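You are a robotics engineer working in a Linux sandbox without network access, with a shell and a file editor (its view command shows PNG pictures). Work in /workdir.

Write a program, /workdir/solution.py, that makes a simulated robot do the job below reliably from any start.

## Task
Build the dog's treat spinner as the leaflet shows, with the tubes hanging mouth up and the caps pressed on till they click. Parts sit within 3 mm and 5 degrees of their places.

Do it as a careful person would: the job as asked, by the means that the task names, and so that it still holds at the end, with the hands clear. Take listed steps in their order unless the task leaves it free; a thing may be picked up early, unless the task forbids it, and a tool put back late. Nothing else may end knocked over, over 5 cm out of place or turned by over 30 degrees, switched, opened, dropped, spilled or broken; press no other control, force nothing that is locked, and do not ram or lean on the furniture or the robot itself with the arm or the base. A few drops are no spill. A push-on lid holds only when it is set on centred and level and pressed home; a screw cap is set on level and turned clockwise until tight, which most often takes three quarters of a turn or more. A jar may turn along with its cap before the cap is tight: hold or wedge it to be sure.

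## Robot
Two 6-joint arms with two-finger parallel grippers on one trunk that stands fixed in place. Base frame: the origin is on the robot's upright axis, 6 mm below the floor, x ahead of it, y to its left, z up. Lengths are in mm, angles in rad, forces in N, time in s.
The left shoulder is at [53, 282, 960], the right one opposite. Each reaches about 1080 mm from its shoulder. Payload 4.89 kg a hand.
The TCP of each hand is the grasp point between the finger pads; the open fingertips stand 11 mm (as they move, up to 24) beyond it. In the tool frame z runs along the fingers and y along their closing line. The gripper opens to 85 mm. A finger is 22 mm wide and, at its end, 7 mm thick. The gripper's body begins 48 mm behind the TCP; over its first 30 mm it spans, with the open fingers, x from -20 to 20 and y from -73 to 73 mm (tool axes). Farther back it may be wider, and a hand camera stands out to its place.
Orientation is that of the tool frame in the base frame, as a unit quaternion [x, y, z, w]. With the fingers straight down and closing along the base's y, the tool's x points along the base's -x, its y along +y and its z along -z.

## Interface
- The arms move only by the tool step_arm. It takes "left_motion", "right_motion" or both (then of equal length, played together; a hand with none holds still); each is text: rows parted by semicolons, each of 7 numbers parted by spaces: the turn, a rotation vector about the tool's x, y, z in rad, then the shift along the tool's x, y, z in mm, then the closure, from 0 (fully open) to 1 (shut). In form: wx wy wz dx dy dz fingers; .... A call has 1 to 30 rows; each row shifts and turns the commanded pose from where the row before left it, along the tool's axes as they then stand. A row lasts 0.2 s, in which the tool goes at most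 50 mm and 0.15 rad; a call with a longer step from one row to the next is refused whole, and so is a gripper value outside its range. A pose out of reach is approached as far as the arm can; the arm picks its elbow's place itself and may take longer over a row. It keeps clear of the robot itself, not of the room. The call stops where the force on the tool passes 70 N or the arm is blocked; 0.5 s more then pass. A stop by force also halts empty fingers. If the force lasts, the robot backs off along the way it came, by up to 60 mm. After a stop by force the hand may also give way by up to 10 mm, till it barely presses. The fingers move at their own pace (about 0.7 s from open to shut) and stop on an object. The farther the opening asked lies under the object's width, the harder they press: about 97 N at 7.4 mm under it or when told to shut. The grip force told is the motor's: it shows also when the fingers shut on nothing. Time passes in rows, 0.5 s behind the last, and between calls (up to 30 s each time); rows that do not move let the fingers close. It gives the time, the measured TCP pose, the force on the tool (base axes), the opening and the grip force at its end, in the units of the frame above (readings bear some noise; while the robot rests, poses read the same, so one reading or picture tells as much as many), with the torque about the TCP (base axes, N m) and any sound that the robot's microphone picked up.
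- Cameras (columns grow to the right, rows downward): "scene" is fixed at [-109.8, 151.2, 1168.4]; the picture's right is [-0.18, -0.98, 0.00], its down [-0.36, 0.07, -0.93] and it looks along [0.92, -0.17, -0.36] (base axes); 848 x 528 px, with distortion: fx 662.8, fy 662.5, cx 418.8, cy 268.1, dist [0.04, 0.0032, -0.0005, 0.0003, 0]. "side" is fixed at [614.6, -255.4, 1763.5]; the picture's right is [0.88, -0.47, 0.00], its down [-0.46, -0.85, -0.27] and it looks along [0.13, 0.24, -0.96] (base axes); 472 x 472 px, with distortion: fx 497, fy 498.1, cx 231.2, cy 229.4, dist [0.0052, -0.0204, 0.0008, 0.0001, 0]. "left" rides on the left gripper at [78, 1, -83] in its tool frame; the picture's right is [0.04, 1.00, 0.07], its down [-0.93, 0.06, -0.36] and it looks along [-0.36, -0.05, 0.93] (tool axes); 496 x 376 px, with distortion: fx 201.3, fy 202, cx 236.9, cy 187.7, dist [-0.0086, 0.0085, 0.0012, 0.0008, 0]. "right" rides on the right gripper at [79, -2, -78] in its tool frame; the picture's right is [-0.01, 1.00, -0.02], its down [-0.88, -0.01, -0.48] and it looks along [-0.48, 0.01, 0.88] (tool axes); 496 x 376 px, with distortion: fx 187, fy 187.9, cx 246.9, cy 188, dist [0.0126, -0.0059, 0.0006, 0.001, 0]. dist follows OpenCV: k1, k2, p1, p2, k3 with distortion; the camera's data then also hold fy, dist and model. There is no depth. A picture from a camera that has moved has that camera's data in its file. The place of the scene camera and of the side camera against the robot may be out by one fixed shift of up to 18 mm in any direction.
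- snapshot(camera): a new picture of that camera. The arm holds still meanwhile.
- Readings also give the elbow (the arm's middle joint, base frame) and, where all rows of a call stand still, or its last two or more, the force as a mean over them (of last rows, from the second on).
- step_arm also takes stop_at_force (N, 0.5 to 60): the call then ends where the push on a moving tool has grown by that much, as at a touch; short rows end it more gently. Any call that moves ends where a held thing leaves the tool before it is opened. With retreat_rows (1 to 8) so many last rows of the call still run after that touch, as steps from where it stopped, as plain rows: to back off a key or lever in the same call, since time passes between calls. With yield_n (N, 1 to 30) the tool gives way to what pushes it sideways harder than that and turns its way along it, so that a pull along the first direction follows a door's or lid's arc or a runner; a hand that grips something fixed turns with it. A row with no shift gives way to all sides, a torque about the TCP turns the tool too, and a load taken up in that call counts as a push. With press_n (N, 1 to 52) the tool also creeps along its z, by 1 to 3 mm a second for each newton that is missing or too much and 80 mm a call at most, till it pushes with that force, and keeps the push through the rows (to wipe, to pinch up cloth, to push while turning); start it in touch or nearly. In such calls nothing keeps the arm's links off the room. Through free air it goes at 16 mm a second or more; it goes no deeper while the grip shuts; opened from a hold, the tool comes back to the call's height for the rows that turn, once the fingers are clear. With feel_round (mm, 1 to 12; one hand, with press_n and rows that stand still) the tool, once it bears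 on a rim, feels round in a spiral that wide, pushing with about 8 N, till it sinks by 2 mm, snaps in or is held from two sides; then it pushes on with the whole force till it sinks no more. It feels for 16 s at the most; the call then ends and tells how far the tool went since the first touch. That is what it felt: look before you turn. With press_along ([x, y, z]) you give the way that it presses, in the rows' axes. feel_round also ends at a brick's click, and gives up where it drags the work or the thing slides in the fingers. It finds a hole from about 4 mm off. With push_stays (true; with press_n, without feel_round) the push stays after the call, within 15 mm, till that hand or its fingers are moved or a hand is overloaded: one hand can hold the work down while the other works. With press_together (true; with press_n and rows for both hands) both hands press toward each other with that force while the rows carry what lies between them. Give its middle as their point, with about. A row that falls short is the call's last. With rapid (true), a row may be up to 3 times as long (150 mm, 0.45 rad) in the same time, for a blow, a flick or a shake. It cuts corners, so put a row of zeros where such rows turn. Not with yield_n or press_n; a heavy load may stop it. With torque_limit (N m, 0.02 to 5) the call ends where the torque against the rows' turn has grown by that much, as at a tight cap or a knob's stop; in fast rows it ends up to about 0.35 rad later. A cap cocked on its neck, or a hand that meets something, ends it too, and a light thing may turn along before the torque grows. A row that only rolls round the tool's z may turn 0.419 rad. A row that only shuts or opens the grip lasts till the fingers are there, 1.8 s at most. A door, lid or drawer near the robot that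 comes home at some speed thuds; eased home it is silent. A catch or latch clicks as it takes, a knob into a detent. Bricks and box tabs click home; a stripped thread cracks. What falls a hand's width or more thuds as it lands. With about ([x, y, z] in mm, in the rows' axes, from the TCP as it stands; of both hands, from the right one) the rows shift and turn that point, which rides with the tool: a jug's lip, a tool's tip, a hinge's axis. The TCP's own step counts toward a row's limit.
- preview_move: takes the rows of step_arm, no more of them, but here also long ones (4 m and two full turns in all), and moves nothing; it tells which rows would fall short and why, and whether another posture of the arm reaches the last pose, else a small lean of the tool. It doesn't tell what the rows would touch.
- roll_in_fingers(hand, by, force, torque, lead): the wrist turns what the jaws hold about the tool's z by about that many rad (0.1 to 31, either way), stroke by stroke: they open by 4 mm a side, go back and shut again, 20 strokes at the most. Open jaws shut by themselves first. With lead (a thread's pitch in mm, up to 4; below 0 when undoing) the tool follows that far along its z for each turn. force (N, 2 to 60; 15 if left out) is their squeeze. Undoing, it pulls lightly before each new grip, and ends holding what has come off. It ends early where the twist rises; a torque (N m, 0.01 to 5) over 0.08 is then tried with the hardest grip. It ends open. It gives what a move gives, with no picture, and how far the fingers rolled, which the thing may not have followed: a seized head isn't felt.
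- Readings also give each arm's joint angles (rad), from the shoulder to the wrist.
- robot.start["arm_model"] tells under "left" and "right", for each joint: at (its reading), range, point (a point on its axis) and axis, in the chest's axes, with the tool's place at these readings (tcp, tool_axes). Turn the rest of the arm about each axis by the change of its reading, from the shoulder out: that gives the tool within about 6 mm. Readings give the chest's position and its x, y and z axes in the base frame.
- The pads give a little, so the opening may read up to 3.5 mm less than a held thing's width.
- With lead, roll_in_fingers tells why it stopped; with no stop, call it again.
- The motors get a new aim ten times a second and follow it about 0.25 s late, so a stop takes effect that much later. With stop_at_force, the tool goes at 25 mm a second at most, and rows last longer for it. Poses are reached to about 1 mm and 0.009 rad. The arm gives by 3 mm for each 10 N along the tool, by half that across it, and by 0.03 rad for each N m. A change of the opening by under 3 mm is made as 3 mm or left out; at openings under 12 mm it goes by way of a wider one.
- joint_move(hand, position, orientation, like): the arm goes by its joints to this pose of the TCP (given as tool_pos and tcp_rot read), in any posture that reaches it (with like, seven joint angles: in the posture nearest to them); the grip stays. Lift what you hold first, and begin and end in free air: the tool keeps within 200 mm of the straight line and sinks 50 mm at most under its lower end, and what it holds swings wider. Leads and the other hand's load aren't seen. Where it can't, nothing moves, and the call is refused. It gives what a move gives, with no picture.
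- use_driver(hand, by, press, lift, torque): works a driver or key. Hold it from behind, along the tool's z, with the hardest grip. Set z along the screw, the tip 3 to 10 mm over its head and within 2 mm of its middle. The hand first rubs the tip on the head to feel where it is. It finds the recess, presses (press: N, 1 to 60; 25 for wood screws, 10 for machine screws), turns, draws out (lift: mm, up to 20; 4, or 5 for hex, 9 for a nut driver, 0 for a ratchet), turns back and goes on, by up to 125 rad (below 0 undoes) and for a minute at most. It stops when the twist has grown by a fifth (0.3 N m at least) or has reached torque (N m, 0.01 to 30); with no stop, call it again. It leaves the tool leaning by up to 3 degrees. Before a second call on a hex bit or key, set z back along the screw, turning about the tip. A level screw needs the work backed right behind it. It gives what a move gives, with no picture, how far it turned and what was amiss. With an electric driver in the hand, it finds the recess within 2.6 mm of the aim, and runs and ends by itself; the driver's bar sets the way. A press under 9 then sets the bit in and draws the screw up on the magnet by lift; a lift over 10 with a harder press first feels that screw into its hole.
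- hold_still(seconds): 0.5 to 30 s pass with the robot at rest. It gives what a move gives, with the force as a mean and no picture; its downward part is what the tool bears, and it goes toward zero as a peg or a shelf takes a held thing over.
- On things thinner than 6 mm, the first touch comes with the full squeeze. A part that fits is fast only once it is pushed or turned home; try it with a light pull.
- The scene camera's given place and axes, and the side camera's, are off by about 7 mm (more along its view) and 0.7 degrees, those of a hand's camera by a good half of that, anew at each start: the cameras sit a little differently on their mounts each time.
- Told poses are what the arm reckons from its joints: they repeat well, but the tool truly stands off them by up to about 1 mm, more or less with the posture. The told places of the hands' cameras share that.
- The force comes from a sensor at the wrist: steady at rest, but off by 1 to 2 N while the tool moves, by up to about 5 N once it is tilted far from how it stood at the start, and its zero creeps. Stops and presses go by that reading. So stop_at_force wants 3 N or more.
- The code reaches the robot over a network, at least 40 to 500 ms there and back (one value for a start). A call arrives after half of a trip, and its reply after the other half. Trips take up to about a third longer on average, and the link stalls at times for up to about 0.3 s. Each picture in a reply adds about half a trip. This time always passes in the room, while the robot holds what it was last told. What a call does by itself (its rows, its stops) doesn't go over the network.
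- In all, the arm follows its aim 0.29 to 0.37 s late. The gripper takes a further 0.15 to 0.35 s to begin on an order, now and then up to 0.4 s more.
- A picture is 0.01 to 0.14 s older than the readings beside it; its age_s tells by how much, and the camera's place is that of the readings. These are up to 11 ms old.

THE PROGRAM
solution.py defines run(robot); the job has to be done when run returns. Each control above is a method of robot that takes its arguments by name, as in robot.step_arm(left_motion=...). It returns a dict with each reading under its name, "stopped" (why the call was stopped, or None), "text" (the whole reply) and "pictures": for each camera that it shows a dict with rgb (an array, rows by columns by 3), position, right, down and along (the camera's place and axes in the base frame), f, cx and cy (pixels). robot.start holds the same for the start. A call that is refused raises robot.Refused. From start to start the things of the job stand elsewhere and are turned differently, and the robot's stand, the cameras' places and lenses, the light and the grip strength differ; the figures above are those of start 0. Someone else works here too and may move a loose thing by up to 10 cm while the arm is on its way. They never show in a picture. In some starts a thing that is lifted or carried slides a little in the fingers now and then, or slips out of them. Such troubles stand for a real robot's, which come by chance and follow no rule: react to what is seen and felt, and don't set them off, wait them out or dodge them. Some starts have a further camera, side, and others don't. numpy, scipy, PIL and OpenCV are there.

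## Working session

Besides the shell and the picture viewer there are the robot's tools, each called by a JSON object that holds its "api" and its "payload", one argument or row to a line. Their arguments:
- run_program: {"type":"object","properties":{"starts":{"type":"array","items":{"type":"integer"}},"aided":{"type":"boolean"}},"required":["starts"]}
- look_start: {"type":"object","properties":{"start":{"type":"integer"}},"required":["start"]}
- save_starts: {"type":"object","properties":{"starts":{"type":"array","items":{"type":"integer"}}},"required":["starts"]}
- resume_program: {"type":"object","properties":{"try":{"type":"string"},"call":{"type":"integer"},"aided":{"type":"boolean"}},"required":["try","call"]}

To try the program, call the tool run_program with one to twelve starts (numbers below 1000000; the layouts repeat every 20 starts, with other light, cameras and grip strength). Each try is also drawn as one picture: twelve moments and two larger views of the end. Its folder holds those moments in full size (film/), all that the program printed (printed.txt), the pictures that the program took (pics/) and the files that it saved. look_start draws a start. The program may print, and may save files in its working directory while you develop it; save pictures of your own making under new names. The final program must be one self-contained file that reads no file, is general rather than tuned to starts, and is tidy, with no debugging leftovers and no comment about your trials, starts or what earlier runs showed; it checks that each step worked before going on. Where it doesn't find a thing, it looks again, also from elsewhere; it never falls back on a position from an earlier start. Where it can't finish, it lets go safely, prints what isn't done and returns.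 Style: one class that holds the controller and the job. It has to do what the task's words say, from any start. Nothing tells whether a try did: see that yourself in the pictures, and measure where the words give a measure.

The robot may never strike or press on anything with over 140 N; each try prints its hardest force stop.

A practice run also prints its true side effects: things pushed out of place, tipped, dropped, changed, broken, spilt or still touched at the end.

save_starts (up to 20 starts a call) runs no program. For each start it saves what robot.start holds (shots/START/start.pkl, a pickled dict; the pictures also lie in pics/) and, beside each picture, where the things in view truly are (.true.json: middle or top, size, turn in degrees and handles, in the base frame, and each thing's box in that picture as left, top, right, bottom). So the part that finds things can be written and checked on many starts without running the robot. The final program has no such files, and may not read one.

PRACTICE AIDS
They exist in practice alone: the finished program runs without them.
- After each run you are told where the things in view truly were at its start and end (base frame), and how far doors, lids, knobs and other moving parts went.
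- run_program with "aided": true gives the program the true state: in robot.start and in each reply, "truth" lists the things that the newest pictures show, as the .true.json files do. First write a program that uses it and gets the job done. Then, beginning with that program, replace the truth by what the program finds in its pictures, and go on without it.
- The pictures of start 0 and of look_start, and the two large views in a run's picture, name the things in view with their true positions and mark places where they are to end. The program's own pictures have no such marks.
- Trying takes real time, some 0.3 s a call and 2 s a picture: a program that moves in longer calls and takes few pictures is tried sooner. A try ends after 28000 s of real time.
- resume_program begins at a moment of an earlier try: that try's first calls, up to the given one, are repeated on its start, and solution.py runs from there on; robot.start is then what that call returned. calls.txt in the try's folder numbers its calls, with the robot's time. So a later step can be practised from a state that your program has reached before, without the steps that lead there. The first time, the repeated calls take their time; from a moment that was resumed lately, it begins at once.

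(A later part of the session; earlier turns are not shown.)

{"api": "run_program", "payload": {
  "starts": [25,29,34,43,47,52,60,61,66,70,78,83],
  "aided": true
}}

```text
start 25: the program ran to its end; ended at 708 s after 359 calls; force stops 0; side effects: none; picture: runs/022_start25/film.png
truly, at the start (base frame, mm): spinner base middle [874.0, 89.0, 756.0], turned -84.0 degrees; forked post middle [712.0, 310.0, 748.0], turned -6.0 degrees; forked post middle [668.0, 396.0, 748.0], turned 12.0 degrees; forked post middle [843.0, 305.0, 748.0], turned -9.0 degrees; forked post middle [841.0, 391.0, 748.0], turned 0.0 degrees; treat tube middle [790.0, -271.0, 779.0], turned 174.0 degrees; treat tube middle [917.0, -152.0, 779.0], turned 134.0 degrees; treat tube middle [689.0, -268.0, 779.0], turned 51.0 degrees; keeper cap middle [916.0, 454.0, 748.0], turned -97.0 degrees; keeper cap middle [762.0, 16.0, 748.0], turned -67.0 degrees; keeper cap middle [719.0, -138.0, 748.0], turned -151.0 degrees; keeper cap middle [703.0, -35.0, 748.0], turned -174.0 degrees; paw balm tin middle [718.0, -369.0, 755.0], turned -120.0 degrees; puppy chews box middle [776.0, -455.0, 780.0], turned -40.0 degrees; kitten pate tin middle [885.0, -363.0, 756.0], turned -64.0 degrees; ear wipes box middle [942.0, -288.0, 752.0], turned -41.0 degrees
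truly, at the end (base frame, mm): spinner base middle [874.0, 89.0, 756.0], turned -84.0 degrees; forked post middle [878.0, 51.0, 805.0], turned -84.0 degrees; forked post middle [887.0, -26.0, 805.0], turned -84.0 degrees; forked post middle [870.0, 127.0, 805.0], turned -84.0 degrees; forked post middle [862.0, 204.0, 805.0], turned -84.0 degrees; treat tube middle [866.0, 166.0, 825.0], turned 96.0 degrees; treat tube middle [874.0, 89.0, 825.0], turned -84.0 degrees; treat tube middle [882.0, 13.0, 825.0], turned 96.0 degrees; keeper cap middle [887.0, -26.0, 860.0], turned 96.0 degrees; keeper cap middle [870.0, 127.0, 860.0], turned -83.0 degrees; keeper cap middle [878.0, 51.0, 860.0], turned 95.0 degrees; keeper cap middle [862.0, 204.0, 860.0], turned 96.0 degrees
truly, parts that move: shelter carton left wall turns from 90 (shut) to 0 (open) degrees: 2 at the start, 2 to 2 on the way, 2 at the end
The spinner is built.
cpu 35 calls 360

start 29: the program ran to its end; ended at 696 s after 384 calls; force stops 0; side effects: none; picture: runs/022_start29/film.png
truly, at the start (base frame, mm): spinner base middle [789.0, -109.0, 749.0], turned -94.0 degrees; forked post middle [599.0, 108.0, 742.0], turned 32.0 degrees; forked post middle [630.0, 268.0, 742.0], turned 5.0 degrees; forked post middle [788.0, 122.0, 742.0], turned -4.0 degrees; forked post middle [791.0, 195.0, 742.0], turned -11.0 degrees; treat tube middle [546.0, -409.0, 774.0], turned 106.0 degrees; treat tube middle [527.0, -162.0, 774.0], turned 23.0 degrees; treat tube middle [797.0, -398.0, 774.0], turned -82.0 degrees; keeper cap middle [705.0, -365.0, 742.0], turned -68.0 degrees; keeper cap middle [607.0, -289.0, 742.0], turned -178.0 degrees; keeper cap middle [618.0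, -61.0, 742.0], turned -32.0 degrees; keeper cap middle [550.0, -41.0, 742.0], turned -62.0 degrees; paw balm tin middle [590.0, -490.0, 747.0], turned 135.0 degrees; ear wipes box middle [729.0, -473.0, 766.0], turned -154.0 degrees; puppy chews box middle [630.0, -613.0, 750.0], turned -140.0 degrees; kitten pate tin middle [794.0, -650.0, 749.0], turned -96.0 degrees
truly, at the end (base frame, mm): spinner base middle [789.0, -109.0, 749.0], turned -94.0 degrees; forked post middle [786.0, -150.0, 802.0], turned -94.0 degrees; forked post middle [780.0, -231.0, 802.0], turned -94.0 degrees; forked post middle [798.0, 12.0, 802.0], turned -94.0 degrees; forked post middle [792.0, -69.0, 802.0], turned -94.0 degrees; treat tube middle [795.0, -29.0, 822.0], turned -95.0 degrees; treat tube middle [789.0, -110.0, 822.0], turned 86.0 degrees; treat tube middle [783.0, -190.0, 822.0], turned -94.0 degrees; keeper cap middle [786.0, -150.0, 859.0], turned -94.0 degrees; keeper cap middle [792.0, -69.0, 859.0], turned -94.0 degrees; keeper cap middle [780.0, -231.0, 859.0], turned -94.0 degrees; keeper cap middle [798.0, 12.0, 859.0], turned -94.0 degrees; paw balm tin middle [590.0, -490.0, 747.0], turned 135.0 degrees; puppy chews box middle [630.0, -613.0, 750.0], turned -140.0 degrees; ear wipes box middle [729.0, -473.0, 766.0], turned -154.0 degrees
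truly, parts that move: shelter carton left bottom flap turns from 90 (shut) to 0 (open) degrees: 0 at the start, 0 to 0 on the way, 0 at the end
Setback: a post is no longer where it was.
The spinner is built.
cpu 52 calls 385

start 34: the program ran to its end; ended at 813 s after 408 calls; force stops 0; side effects: none; picture: runs/022_start34/film.png
truly, at the start (base frame, mm): spinner base middle [913.0, 32.0, 754.0], turned 94.0 degrees; forked post middle [752.0, 217.0, 746.0], turned -2.0 degrees; forked post middle [762.0, 361.0, 746.0], turned -2.0 degrees; forked post middle [896.0, 252.0, 746.0], turned 8.0 degrees; forked post middle [926.0, 347.0, 746.0], turned -15.0 degrees; treat tube middle [700.0, -292.0, 780.0], turned 147.0 degrees; treat tube middle [928.0, -282.0, 780.0], turned 66.0 degrees; treat tube middle [816.0, -182.0, 780.0], turned 167.0 degrees; keeper cap middle [690.0, -160.0, 746.0], turned -130.0 degrees; keeper cap middle [691.0, -1.0, 746.0], turned 171.0 degrees; keeper cap middle [745.0, -126.0, 746.0], turned 69.0 degrees; keeper cap middle [847.0, -271.0, 746.0], turned -116.0 degrees; paw balm tin middle [723.0, -407.0, 751.0], turned -115.0 degrees; puppy chews box middle [699.0, -543.0, 753.0], turned -120.0 degrees; ear wipes box middle [840.0, -451.0, 750.0], turned -100.0 degrees
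truly, at the end (base frame, mm): spinner base middle [911.0, 34.0, 754.0], turned 91.0 degrees; forked post middle [915.0, -92.0, 809.0], turned -89.0 degrees; forked post middle [913.0, -8.0, 809.0], turned -89.0 degrees; forked post middle [911.0, 77.0, 809.0], turned -88.0 degrees; forked post middle [908.0, 161.0, 809.0], turned -88.0 degrees; treat tube middle [910.0, 119.0, 830.0], turned 91.0 degrees; treat tube middle [912.0, 34.0, 830.0], turned 92.0 degrees; treat tube middle [914.0, -51.0, 830.0], turned -88.0 degrees; keeper cap middle [913.0, -8.0, 868.0], turned -89.0 degrees; keeper cap middle [908.0, 161.0, 868.0], turned 92.0 degrees; keeper cap middle [911.0, 77.0, 868.0], turned 92.0 degrees; keeper cap middle [915.0, -92.0, 868.0], turned -88.0 degrees; puppy chews box middle [699.0, -543.0, 753.0], turned -120.0 degrees
Setback: the fingers missed a post.
The spinner is built.
cpu 48 calls 409

start 43: the program ran to its end; ended at 788 s after 396 calls; force stops 0; side effects: none; picture: runs/022_start43/film.png
truly, at the start (base frame, mm): spinner base middle [921.0, 80.0, 752.0], turned -97.0 degrees; forked post middle [781.0, 268.0, 745.0], turned -7.0 degrees; forked post middle [791.0, 362.0, 745.0], turned -29.0 degrees; forked post middle [922.0, 290.0, 745.0], turned -19.0 degrees; forked post middle [960.0, 374.0, 745.0], turned -15.0 degrees; treat tube middle [960.0, -188.0, 776.0], turned 52.0 degrees; treat tube middle [709.0, -274.0, 776.0], turned 80.0 degrees; treat tube middle [846.0, -211.0, 776.0], turned 151.0 degrees; keeper cap middle [780.0, 129.0, 745.0], turned -100.0 degrees; keeper cap middle [805.0, 201.0, 745.0], turned 117.0 degrees; keeper cap middle [789.0, -29.0, 745.0], turned -34.0 degrees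; keeper cap middle [681.0, 123.0, 745.0], turned 21.0 degrees; paw balm tin middle [786.0, -306.0, 751.0], turned -126.0 degrees
truly, at the end (base frame, mm): spinner base middle [921.0, 80.0, 752.0], turned -97.0 degrees; forked post middle [917.0, 41.0, 803.0], turned -97.0 degrees; forked post middle [908.0, -38.0, 803.0], turned -97.0 degrees; forked post middle [926.0, 119.0, 803.0], turned -97.0 degrees; forked post middle [935.0, 197.0, 803.0], turned -97.0 degrees; treat tube middle [931.0, 158.0, 822.0], turned -97.0 degrees; treat tube middle [922.0, 81.0, 822.0], turned 83.0 degrees; treat tube middle [912.0, 1.0, 822.0], turned -97.0 degrees; keeper cap middle [926.0, 119.0, 858.0], turned 84.0 degrees; keeper cap middle [908.0, -38.0, 858.0], turned -97.0 degrees; keeper cap middle [917.0, 41.0, 858.0], turned 84.0 degrees; keeper cap middle [935.0, 197.0, 858.0], turned -97.0 degrees; puppy chews box middle [713.0, -468.0, 753.0], turned -134.0 degrees
The spinner is built.
cpu 40 calls 397

start 47: the program ran to its end; ended at 2065 s after 858 calls; force stops 0; side effects: ts cap1 on the floor; picture: runs/022_start47/film.png
truly, at the start (base frame, mm): spinner base middle [880.0, -119.0, 759.0], turned -98.0 degrees; forked post middle [762.0, 130.0, 752.0], turned 3.0 degrees; forked post middle [729.0, 220.0, 752.0], turned 29.0 degrees; forked post middle [880.0, 84.0, 752.0], turned -4.0 degrees; forked post middle [877.0, 220.0, 752.0], turned -14.0 degrees; treat tube middle [900.0, -460.0, 783.0], turned -146.0 degrees; treat tube middle [773.0, -372.0, 783.0], turned 126.0 degrees; treat tube middle [882.0, -342.0, 783.0], turned 116.0 degrees; keeper cap middle [693.0, -257.0, 752.0], turned -75.0 degrees; keeper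 cap middle [753.0, -55.0, 752.0], turned -44.0 degrees; keeper cap middle [701.0, 59.0, 752.0], turned 103.0 degrees; keeper cap middle [667.0, -341.0, 752.0], turned -34.0 degrees; paw balm tin middle [753.0, -499.0, 757.0], turned -87.0 degrees; puppy chews box middle [703.0, -652.0, 759.0], turned -89.0 degrees; ear wipes box middle [841.0, -542.0, 775.0], turned -45.0 degrees
truly, at the end (base frame, mm): spinner base middle [883.0, -122.0, 759.0], turned -99.0 degrees; forked post middle [864.0, -240.0, 810.0], turned 81.0 degrees; forked post middle [877.0, -161.0, 810.0], turned 81.0 degrees; forked post middle [902.0, -4.0, 810.0], turned 81.0 degrees; forked post middle [889.0, -83.0, 810.0], turned -99.0 degrees; treat tube middle [896.0, -43.0, 830.0], turned -99.0 degrees; treat tube middle [883.0, -121.0, 830.0], turned -99.0 degrees; treat tube middle [870.0, -199.0, 830.0], turned -100.0 degrees; keeper cap middle [877.0, -161.0, 866.0], turned -99.0 degrees; keeper cap middle [562.0, 405.0, 12.0], turned 2.0 degrees; keeper cap middle [889.0, -83.0, 866.0], turned 81.0 degrees; keeper cap middle [902.0, -4.0, 866.0], turned 82.0 degrees
truly, parts that move: shelter carton left top flap turns from 90 (shut) to 0 (open) degrees: 0 at the start, 0 to 0 on the way, 0 at the end
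Setback: a post is no longer where it was.
Setback: a post slipped out of the fingers.
Setback: a cap slipped out of the fingers.
Setback: no green cap is to be seen.
Setback: no green cap is to be seen.
Setback: no green cap is to be seen.
Setback: no green cap is to be seen.
Setback: no green cap is to be seen.
Setback: no green cap is to be seen.
Setback: no green cap is to be seen.
Setback: no green cap is to be seen.
Setback: no green cap is to be seen.
Setback: no green cap is to be seen.
Setback: no green cap is to be seen.
Not done: cap 4
cpu 215 calls 859

start 52: the program ran to its end; ended at 807 s after 405 calls; force stops 0; side effects: none; picture: runs/022_start52/film.png
truly, at the start (base frame, mm): 
truly, at the end (base frame, mm): 
Setback: a post is no longer where it was.
Setback: a post does not seem to sit right.
The spinner is built.
cpu 56 calls 406

start 60: the program ran to its end; ended at 741 s after 359 calls; force stops 0; side effects: none; picture: runs/022_start60/film.png
truly, at the start (base frame, mm): spinner base middle [766.0, 63.0, 762.0], turned -44.0 degrees; forked post middle [503.0, 64.0, 755.0], turned 38.0 degrees; forked post middle [470.0, 234.0, 755.0], turned 28.0 degrees; forked post middle [615.0, 184.0, 755.0], turned 56.0 degrees; forked post middle [521.0, 167.0, 755.0], turned 37.0 degrees; treat tube middle [988.0, -251.0, 785.0], turned -51.0 degrees; treat tube middle [959.0, -140.0, 785.0], turned 30.0 degrees; treat tube middle [911.0, -342.0, 785.0], turned -100.0 degrees; keeper cap middle [671.0, -36.0, 755.0], turned -24.0 degrees; keeper cap middle [547.0, 28.0, 755.0], turned -28.0 degrees; keeper cap middle [833.0, -265.0, 755.0], turned -2.0 degrees; keeper cap middle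 [691.0, -154.0, 755.0], turned -70.0 degrees; leaflet middle [848.0, 280.0, 879.0], turned -42.0 degrees
truly, at the end (base frame, mm): spinner base middle [766.0, 63.0, 762.0], turned -44.0 degrees; forked post middle [848.0, -15.0, 810.0], turned -44.0 degrees; forked post middle [684.0, 141.0, 810.0], turned -44.0 degrees; forked post middle [738.0, 89.0, 810.0], turned -44.0 degrees; forked post middle [793.0, 37.0, 810.0], turned -44.0 degrees; treat tube middle [711.0, 115.0, 829.0], turned -44.0 degrees; treat tube middle [765.0, 63.0, 829.0], turned -44.0 degrees; treat tube middle [820.0, 11.0, 829.0], turned 137.0 degrees; keeper cap middle [738.0, 89.0, 863.0], turned -44.0 degrees; keeper cap middle [793.0, 37.0, 863.0], turned -43.0 degrees; keeper cap middle [848.0, -15.0, 863.0], turned -44.0 degrees; keeper cap middle [684.0, 141.0, 863.0], turned -44.0 degrees; kitchen scale middle [463.0, 650.0, 915.0], turned 162.0 degrees
The spinner is built.
cpu 43 calls 360

start 61: the program ran to its end; ended at 748 s after 352 calls; force stops 0; side effects: none; picture: runs/022_start61/film.png
truly, at the start (base frame, mm): spinner base middle [721.0, 86.0, 756.0], turned 12.0 degrees; forked post middle [627.0, 248.0, 749.0], turned -1.0 degrees; forked post middle [627.0, 346.0, 749.0], turned 48.0 degrees; forked post middle [768.0, 205.0, 749.0], turned 5.0 degrees; forked post middle [774.0, 348.0, 749.0], turned -12.0 degrees; treat tube middle [822.0, -90.0, 780.0], turned 23.0 degrees; treat tube middle [667.0, -259.0, 780.0], turned 174.0 degrees; treat tube middle [866.0, -263.0, 780.0], turned 95.0 degrees; keeper cap middle [581.0, -112.0, 749.0], turned 130.0 degrees; keeper cap middle [647.0, -185.0, 749.0], turned -150.0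 degrees; keeper cap middle [565.0, 190.0, 749.0], turned -30.0 degrees; keeper cap middle [776.0, -180.0, 749.0], turned -170.0 degrees; paw balm tin middle [750.0, -394.0, 755.0], turned -101.0 degrees; ear wipes box middle [843.0, -380.0, 763.0], turned -75.0 degrees; puppy chews box middle [676.0, -482.0, 757.0], turned -67.0 degrees; leaflet middle [1028.0, -263.0, 873.0], turned 95.0 degrees
truly, at the end (base frame, mm): spinner base middle [721.0, 86.0, 756.0], turned 12.0 degrees; forked post middle [836.0, 110.0, 807.0], turned 12.0 degrees; forked post middle [759.0, 94.0, 807.0], turned 12.0 degrees; forked post middle [607.0, 62.0, 807.0], turned 12.0 degrees; forked post middle [683.0, 79.0, 807.0], turned 12.0 degrees; treat tube middle [799.0, 102.0, 826.0], turned 12.0 degrees; treat tube middle [721.0, 86.0, 826.0], turned -169.0 degrees; treat tube middle [645.0, 70.0, 826.0], turned 12.0 degrees; keeper cap middle [607.0, 62.0, 861.0], turned -168.0 degrees; keeper cap middle [836.0, 110.0, 861.0], turned -168.0 degrees; keeper cap middle [759.0, 94.0, 861.0], turned 12.0 degrees; keeper cap middle [683.0, 79.0, 861.0], turned -168.0 degrees; puppy chews box middle [676.0, -482.0, 757.0], turned -67.0 degrees
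truly, parts that move: shelter carton left bottom flap turns from 90 (shut) to 0 (open) degrees: 0 at the start, 0 to 0 on the way, 0 at the end
The spinner is built.
cpu 36 calls 353

start 66: the program ran to its end; ended at 1663 s after 713 calls; force stops 0; side effects: none; picture: runs/022_start66/film.png
truly, at the start (base frame, mm): spinner base middle [755.0, -5.0, 747.0], turned -89.0 degrees; forked post middle [573.0, 180.0, 739.0], turned 30.0 degrees; forked post middle [579.0, 301.0, 739.0], turned -3.0 degrees; forked post middle [790.0, 211.0, 739.0], turned 6.0 degrees; forked post middle [744.0, 328.0, 739.0], turned 9.0 degrees; treat tube middle [620.0, -223.0, 771.0], turned -131.0 degrees; treat tube middle [587.0, -386.0, 771.0], turned -18.0 degrees; treat tube middle [699.0, -255.0, 771.0], turned -118.0 degrees; keeper cap middle [540.0, -31.0, 739.0], turned 43.0 degrees; keeper cap middle [593.0, -84.0, 739.0], turned 156.0 degrees; keeper cap middle [545.0, -251.0, 739.0], turned -154.0 degrees; keeper cap middle [576.0, -161.0, 739.0], turned -64.0 degrees; ear wipes box middle [754.0, -398.0, 768.0], turned -142.0 degrees
truly, at the end (base frame, mm): spinner base middle [755.0, -5.0, 747.0], turned -89.0 degrees; forked post middle [755.0, 35.0, 798.0], turned -89.0 degrees; forked post middle [758.0, -124.0, 798.0], turned -89.0 degrees; forked post middle [753.0, 114.0, 798.0], turned -89.0 degrees; forked post middle [756.0, -45.0, 798.0], turned -88.0 degrees; treat tube middle [754.0, 75.0, 818.0], turned -88.0 degrees; treat tube middle [756.0, -4.0, 818.0], turned 92.0 degrees; treat tube middle [758.0, -84.0, 818.0], turned -89.0 degrees; keeper cap middle [755.0, 35.0, 853.0], turned -89.0 degrees; keeper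 cap middle [753.0, 114.0, 853.0], turned 91.0 degrees; keeper cap middle [758.0, -124.0, 853.0], turned -89.0 degrees; keeper cap middle [756.0, -45.0, 853.0], turned -88.0 degrees; puppy chews box middle [550.0, -599.0, 747.0], turned -84.0 degrees; paw balm tin middle [637.0, -518.0, 745.0], turned -68.0 degrees
truly, parts that move: shelter carton left bottom flap turns from 90 (shut) to 0 (open) degrees: 0 at the start, 0 to 0 on the way, 0 at the end; shelter carton front bottom flap turns from 90 (shut) to 0 (open) degrees: 0 at the start, 0 to 0 on the way, 0 at the end
Setback: a post slipped out of the fingers.
Setback: a post slipped out of the fingers.
Setback: a post slipped out of the fingers.
Setback: a tube slipped out of the fingers.
Setback: the left hand fell short by 44 mm (None).
Setback: the left hand fell short by 45 mm (None).
Setback: the left hand fell short by 48 mm (None).
Setback: the left hand fell short by 34 mm (None).
Setback: a cap slipped out of the fingers.
The spinner is built.
cpu 177 calls 714

start 70: the program ran to its end; ended at 680 s after 326 calls; force stops 0; side effects: none; picture: runs/022_start70/film.png
truly, at the start (base frame, mm): spinner base middle [800.0, 29.0, 764.0], turned -96.0 degrees; forked post middle [668.0, 245.0, 757.0], turned -15.0 degrees; forked post middle [663.0, 364.0, 757.0], turned 12.0 degrees; forked post middle [799.0, 236.0, 757.0], turned 8.0 degrees; forked post middle [830.0, 364.0, 757.0], turned 3.0 degrees; treat tube middle [794.0, -318.0, 788.0], turned 144.0 degrees; treat tube middle [813.0, -217.0, 788.0], turned 64.0 degrees; treat tube middle [703.0, -219.0, 788.0], turned 118.0 degrees; keeper cap middle [593.0, -103.0, 757.0], turned 90.0 degrees; keeper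 cap middle [646.0, 116.0, 757.0], turned -98.0 degrees; keeper cap middle [655.0, -20.0, 757.0], turned -27.0 degrees; keeper cap middle [711.0, -310.0, 757.0], turned -117.0 degrees; leaflet middle [1005.0, 143.0, 881.0], turned -91.0 degrees; paw balm tin middle [691.0, -380.0, 764.0], turned -72.0 degrees
truly, at the end (base frame, mm): 
The spinner is built.
cpu 37 calls 327

start 78: the program ran to its end; ended at 857 s after 391 calls; force stops 0; side effects: none; picture: runs/022_start78/film.png
truly, at the start (base frame, mm): spinner base middle [806.0, 3.0, 764.0], turned -83.0 degrees; forked post middle [639.0, 235.0, 756.0], turned 25.0 degrees; forked post middle [620.0, 333.0, 756.0], turned -28.0 degrees; forked post middle [818.0, 240.0, 756.0], turned 16.0 degrees; forked post middle [777.0, 342.0, 756.0], turned 4.0 degrees; treat tube middle [638.0, -259.0, 790.0], turned -146.0 degrees; treat tube middle [801.0, -327.0, 790.0], turned 0.0 degrees; treat tube middle [904.0, -260.0, 790.0], turned 105.0 degrees; keeper cap middle [628.0, 173.0, 756.0], turned -68.0 degrees; keeper cap middle [660.0, -30.0, 756.0], turned 77.0 degrees; keeper cap middle [626.0, -68.0, 756.0], turned 75.0 degrees; keeper cap middle [765.0, -223.0, 756.0], turned 88.0 degrees; paw balm tin middle [711.0, -419.0, 762.0], turned -143.0 degrees; ear wipes box middle [913.0, -428.0, 783.0], turned -134.0 degrees; leaflet middle [1003.0, 157.0, 880.0], turned -84.0 degrees; puppy chews box middle [739.0, -571.0, 764.0], turned -33.0 degrees
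truly, at the end (base frame, mm): spinner base middle [805.0, 5.0, 764.0], turned -82.0 degrees; forked post middle [810.0, -37.0, 818.0], turned -83.0 degrees; forked post middle [822.0, -119.0, 818.0], turned -83.0 degrees; forked post middle [799.0, 46.0, 818.0], turned -82.0 degrees; forked post middle [788.0, 129.0, 818.0], turned -82.0 degrees; treat tube middle [794.0, 87.0, 839.0], turned -83.0 degrees; treat tube middle [804.0, 5.0, 839.0], turned 98.0 degrees; treat tube middle [816.0, -78.0, 839.0], turned 98.0 degrees; keeper cap middle [788.0, 129.0, 876.0], turned -82.0 degrees; keeper cap middle [822.0, -119.0, 876.0], turned 97.0 degrees; keeper cap middle [799.0, 46.0, 876.0], turned 98.0 degrees; keeper cap middle [810.0, -37.0, 876.0], turned 97.0 degrees
Setback: a post is no longer where it was.
The spinner is built.
cpu 53 calls 392

start 83: the program ran to its end; ended at 1002 s after 406 calls; force stops 0; side effects: none; picture: runs/022_start83/film.png
truly, at the start (base frame, mm): spinner base middle [921.0, 80.0, 752.0], turned -97.0 degrees; forked post middle [781.0, 268.0, 745.0], turned -7.0 degrees; forked post middle [791.0, 362.0, 745.0], turned -29.0 degrees; forked post middle [922.0, 290.0, 745.0], turned -19.0 degrees; forked post middle [960.0, 374.0, 745.0], turned -15.0 degrees; treat tube middle [960.0, -188.0, 776.0], turned 52.0 degrees; treat tube middle [709.0, -274.0, 776.0], turned 80.0 degrees; treat tube middle [846.0, -211.0, 776.0], turned 151.0 degrees; keeper cap middle [780.0, 129.0, 745.0], turned -100.0 degrees; keeper cap middle [805.0, 201.0, 745.0], turned 117.0 degrees; keeper cap middle [789.0, -29.0, 745.0], turned -34.0 degrees; keeper cap middle [681.0, 123.0, 745.0], turned 21.0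 degrees; paw balm tin middle [786.0, -306.0, 751.0], turned -126.0 degrees; puppy chews box middle [713.0, -468.0, 753.0], turned -134.0 degrees; ear wipes box middle [871.0, -355.0, 749.0], turned -104.0 degrees
truly, at the end (base frame, mm): spinner base middle [921.0, 80.0, 752.0], turned -97.0 degrees; forked post middle [916.0, 40.0, 803.0], turned -97.0 degrees; forked post middle [907.0, -38.0, 803.0], turned -97.0 degrees; forked post middle [926.0, 119.0, 803.0], turned -97.0 degrees; forked post middle [935.0, 197.0, 803.0], turned -97.0 degrees; treat tube middle [930.0, 158.0, 822.0], turned -97.0 degrees; treat tube middle [921.0, 81.0, 822.0], turned 83.0 degrees; treat tube middle [911.0, 0.0, 822.0], turned -97.0 degrees; keeper cap middle [907.0, -38.0, 858.0], turned -96.0 degrees; keeper cap middle [935.0, 197.0, 858.0], turned 82.0 degrees; keeper cap middle [916.0, 40.0, 858.0], turned 83.0 degrees; keeper cap middle [926.0, 119.0, 858.0], turned -97.0 degrees
The spinner is built.
cpu 42 calls 407
```

```bash
cd /workdir; ls; ls dev; ls runs | tail -30; cat dev/build.sh
```

```text
dev
mont.py
pics
runs
shots
solution.py
start0
sum.py
sum2.py
sum3.py
__pycache__
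a_geom.py
b_vis.py
build.sh
c_ctl.py
collect2.py
collect_head.py
collect_tail.py
core.py
d_see.py
e_plan.py
ed.py
f_job.py
geo.py
lay.py
lib0.py
mc.py
off.py
rect0.py
resume.py
sheet.py
t1.py
t10.py
t11.py
t12.py
t13.py
t14.py
t15.py
t16.py
t17.py
t18.py
t19.py
t19b.py
t2.py
t3.py
t4.py
t5.py
t6.py
t7.py
t8.py
t9.py
z_log.py
015_start3
016_start3
017_start14
018_start11
018_start13
018_start15
018_start16
018_start17
018_start19
018_start2
018_start23
018_start4
018_start5
018_start8
018_start9
019_start5
020_start2
021_start2
022_start25
022_start29
022_start34
022_start43
022_start47
022_start52
022_start60
022_start61
022_start66
022_start70
022_start78
022_start83
#!/bin/bash
# build.sh [dev|final] [job file]
cd /workdir
JOB=${2:-"dev/e_plan.py dev/f_job.py"}
{ cat dev/a_geom.py; echo; echo; cat dev/b_vis.py; echo; echo; cat dev/c_ctl.py; for f in dev/d_see.py $JOB; do echo; cat $f; done; } | cat -s > /tmp/all.py
python3 - <<'PY'
import re
s=open('/tmp/all.py').read()
s=re.sub(r'\n\n(?=(def |class |@|# -----))','\n\n\n',s)
s=re.sub(r'(\n# -----[^\n]*)\n\n\n',r'\1\n\n',s)
open('/workdir/dev/core.py','w').write(s.rstrip()+'\n')
PY
if [ "$1" = final ]; then cp dev/core.py solution.py; elif [ "$1" = dev ]; then cat dev/core.py dev/z_log.py > solution.py; fi
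python3 -m py_compile dev/core.py && wc -l dev/core.py
```

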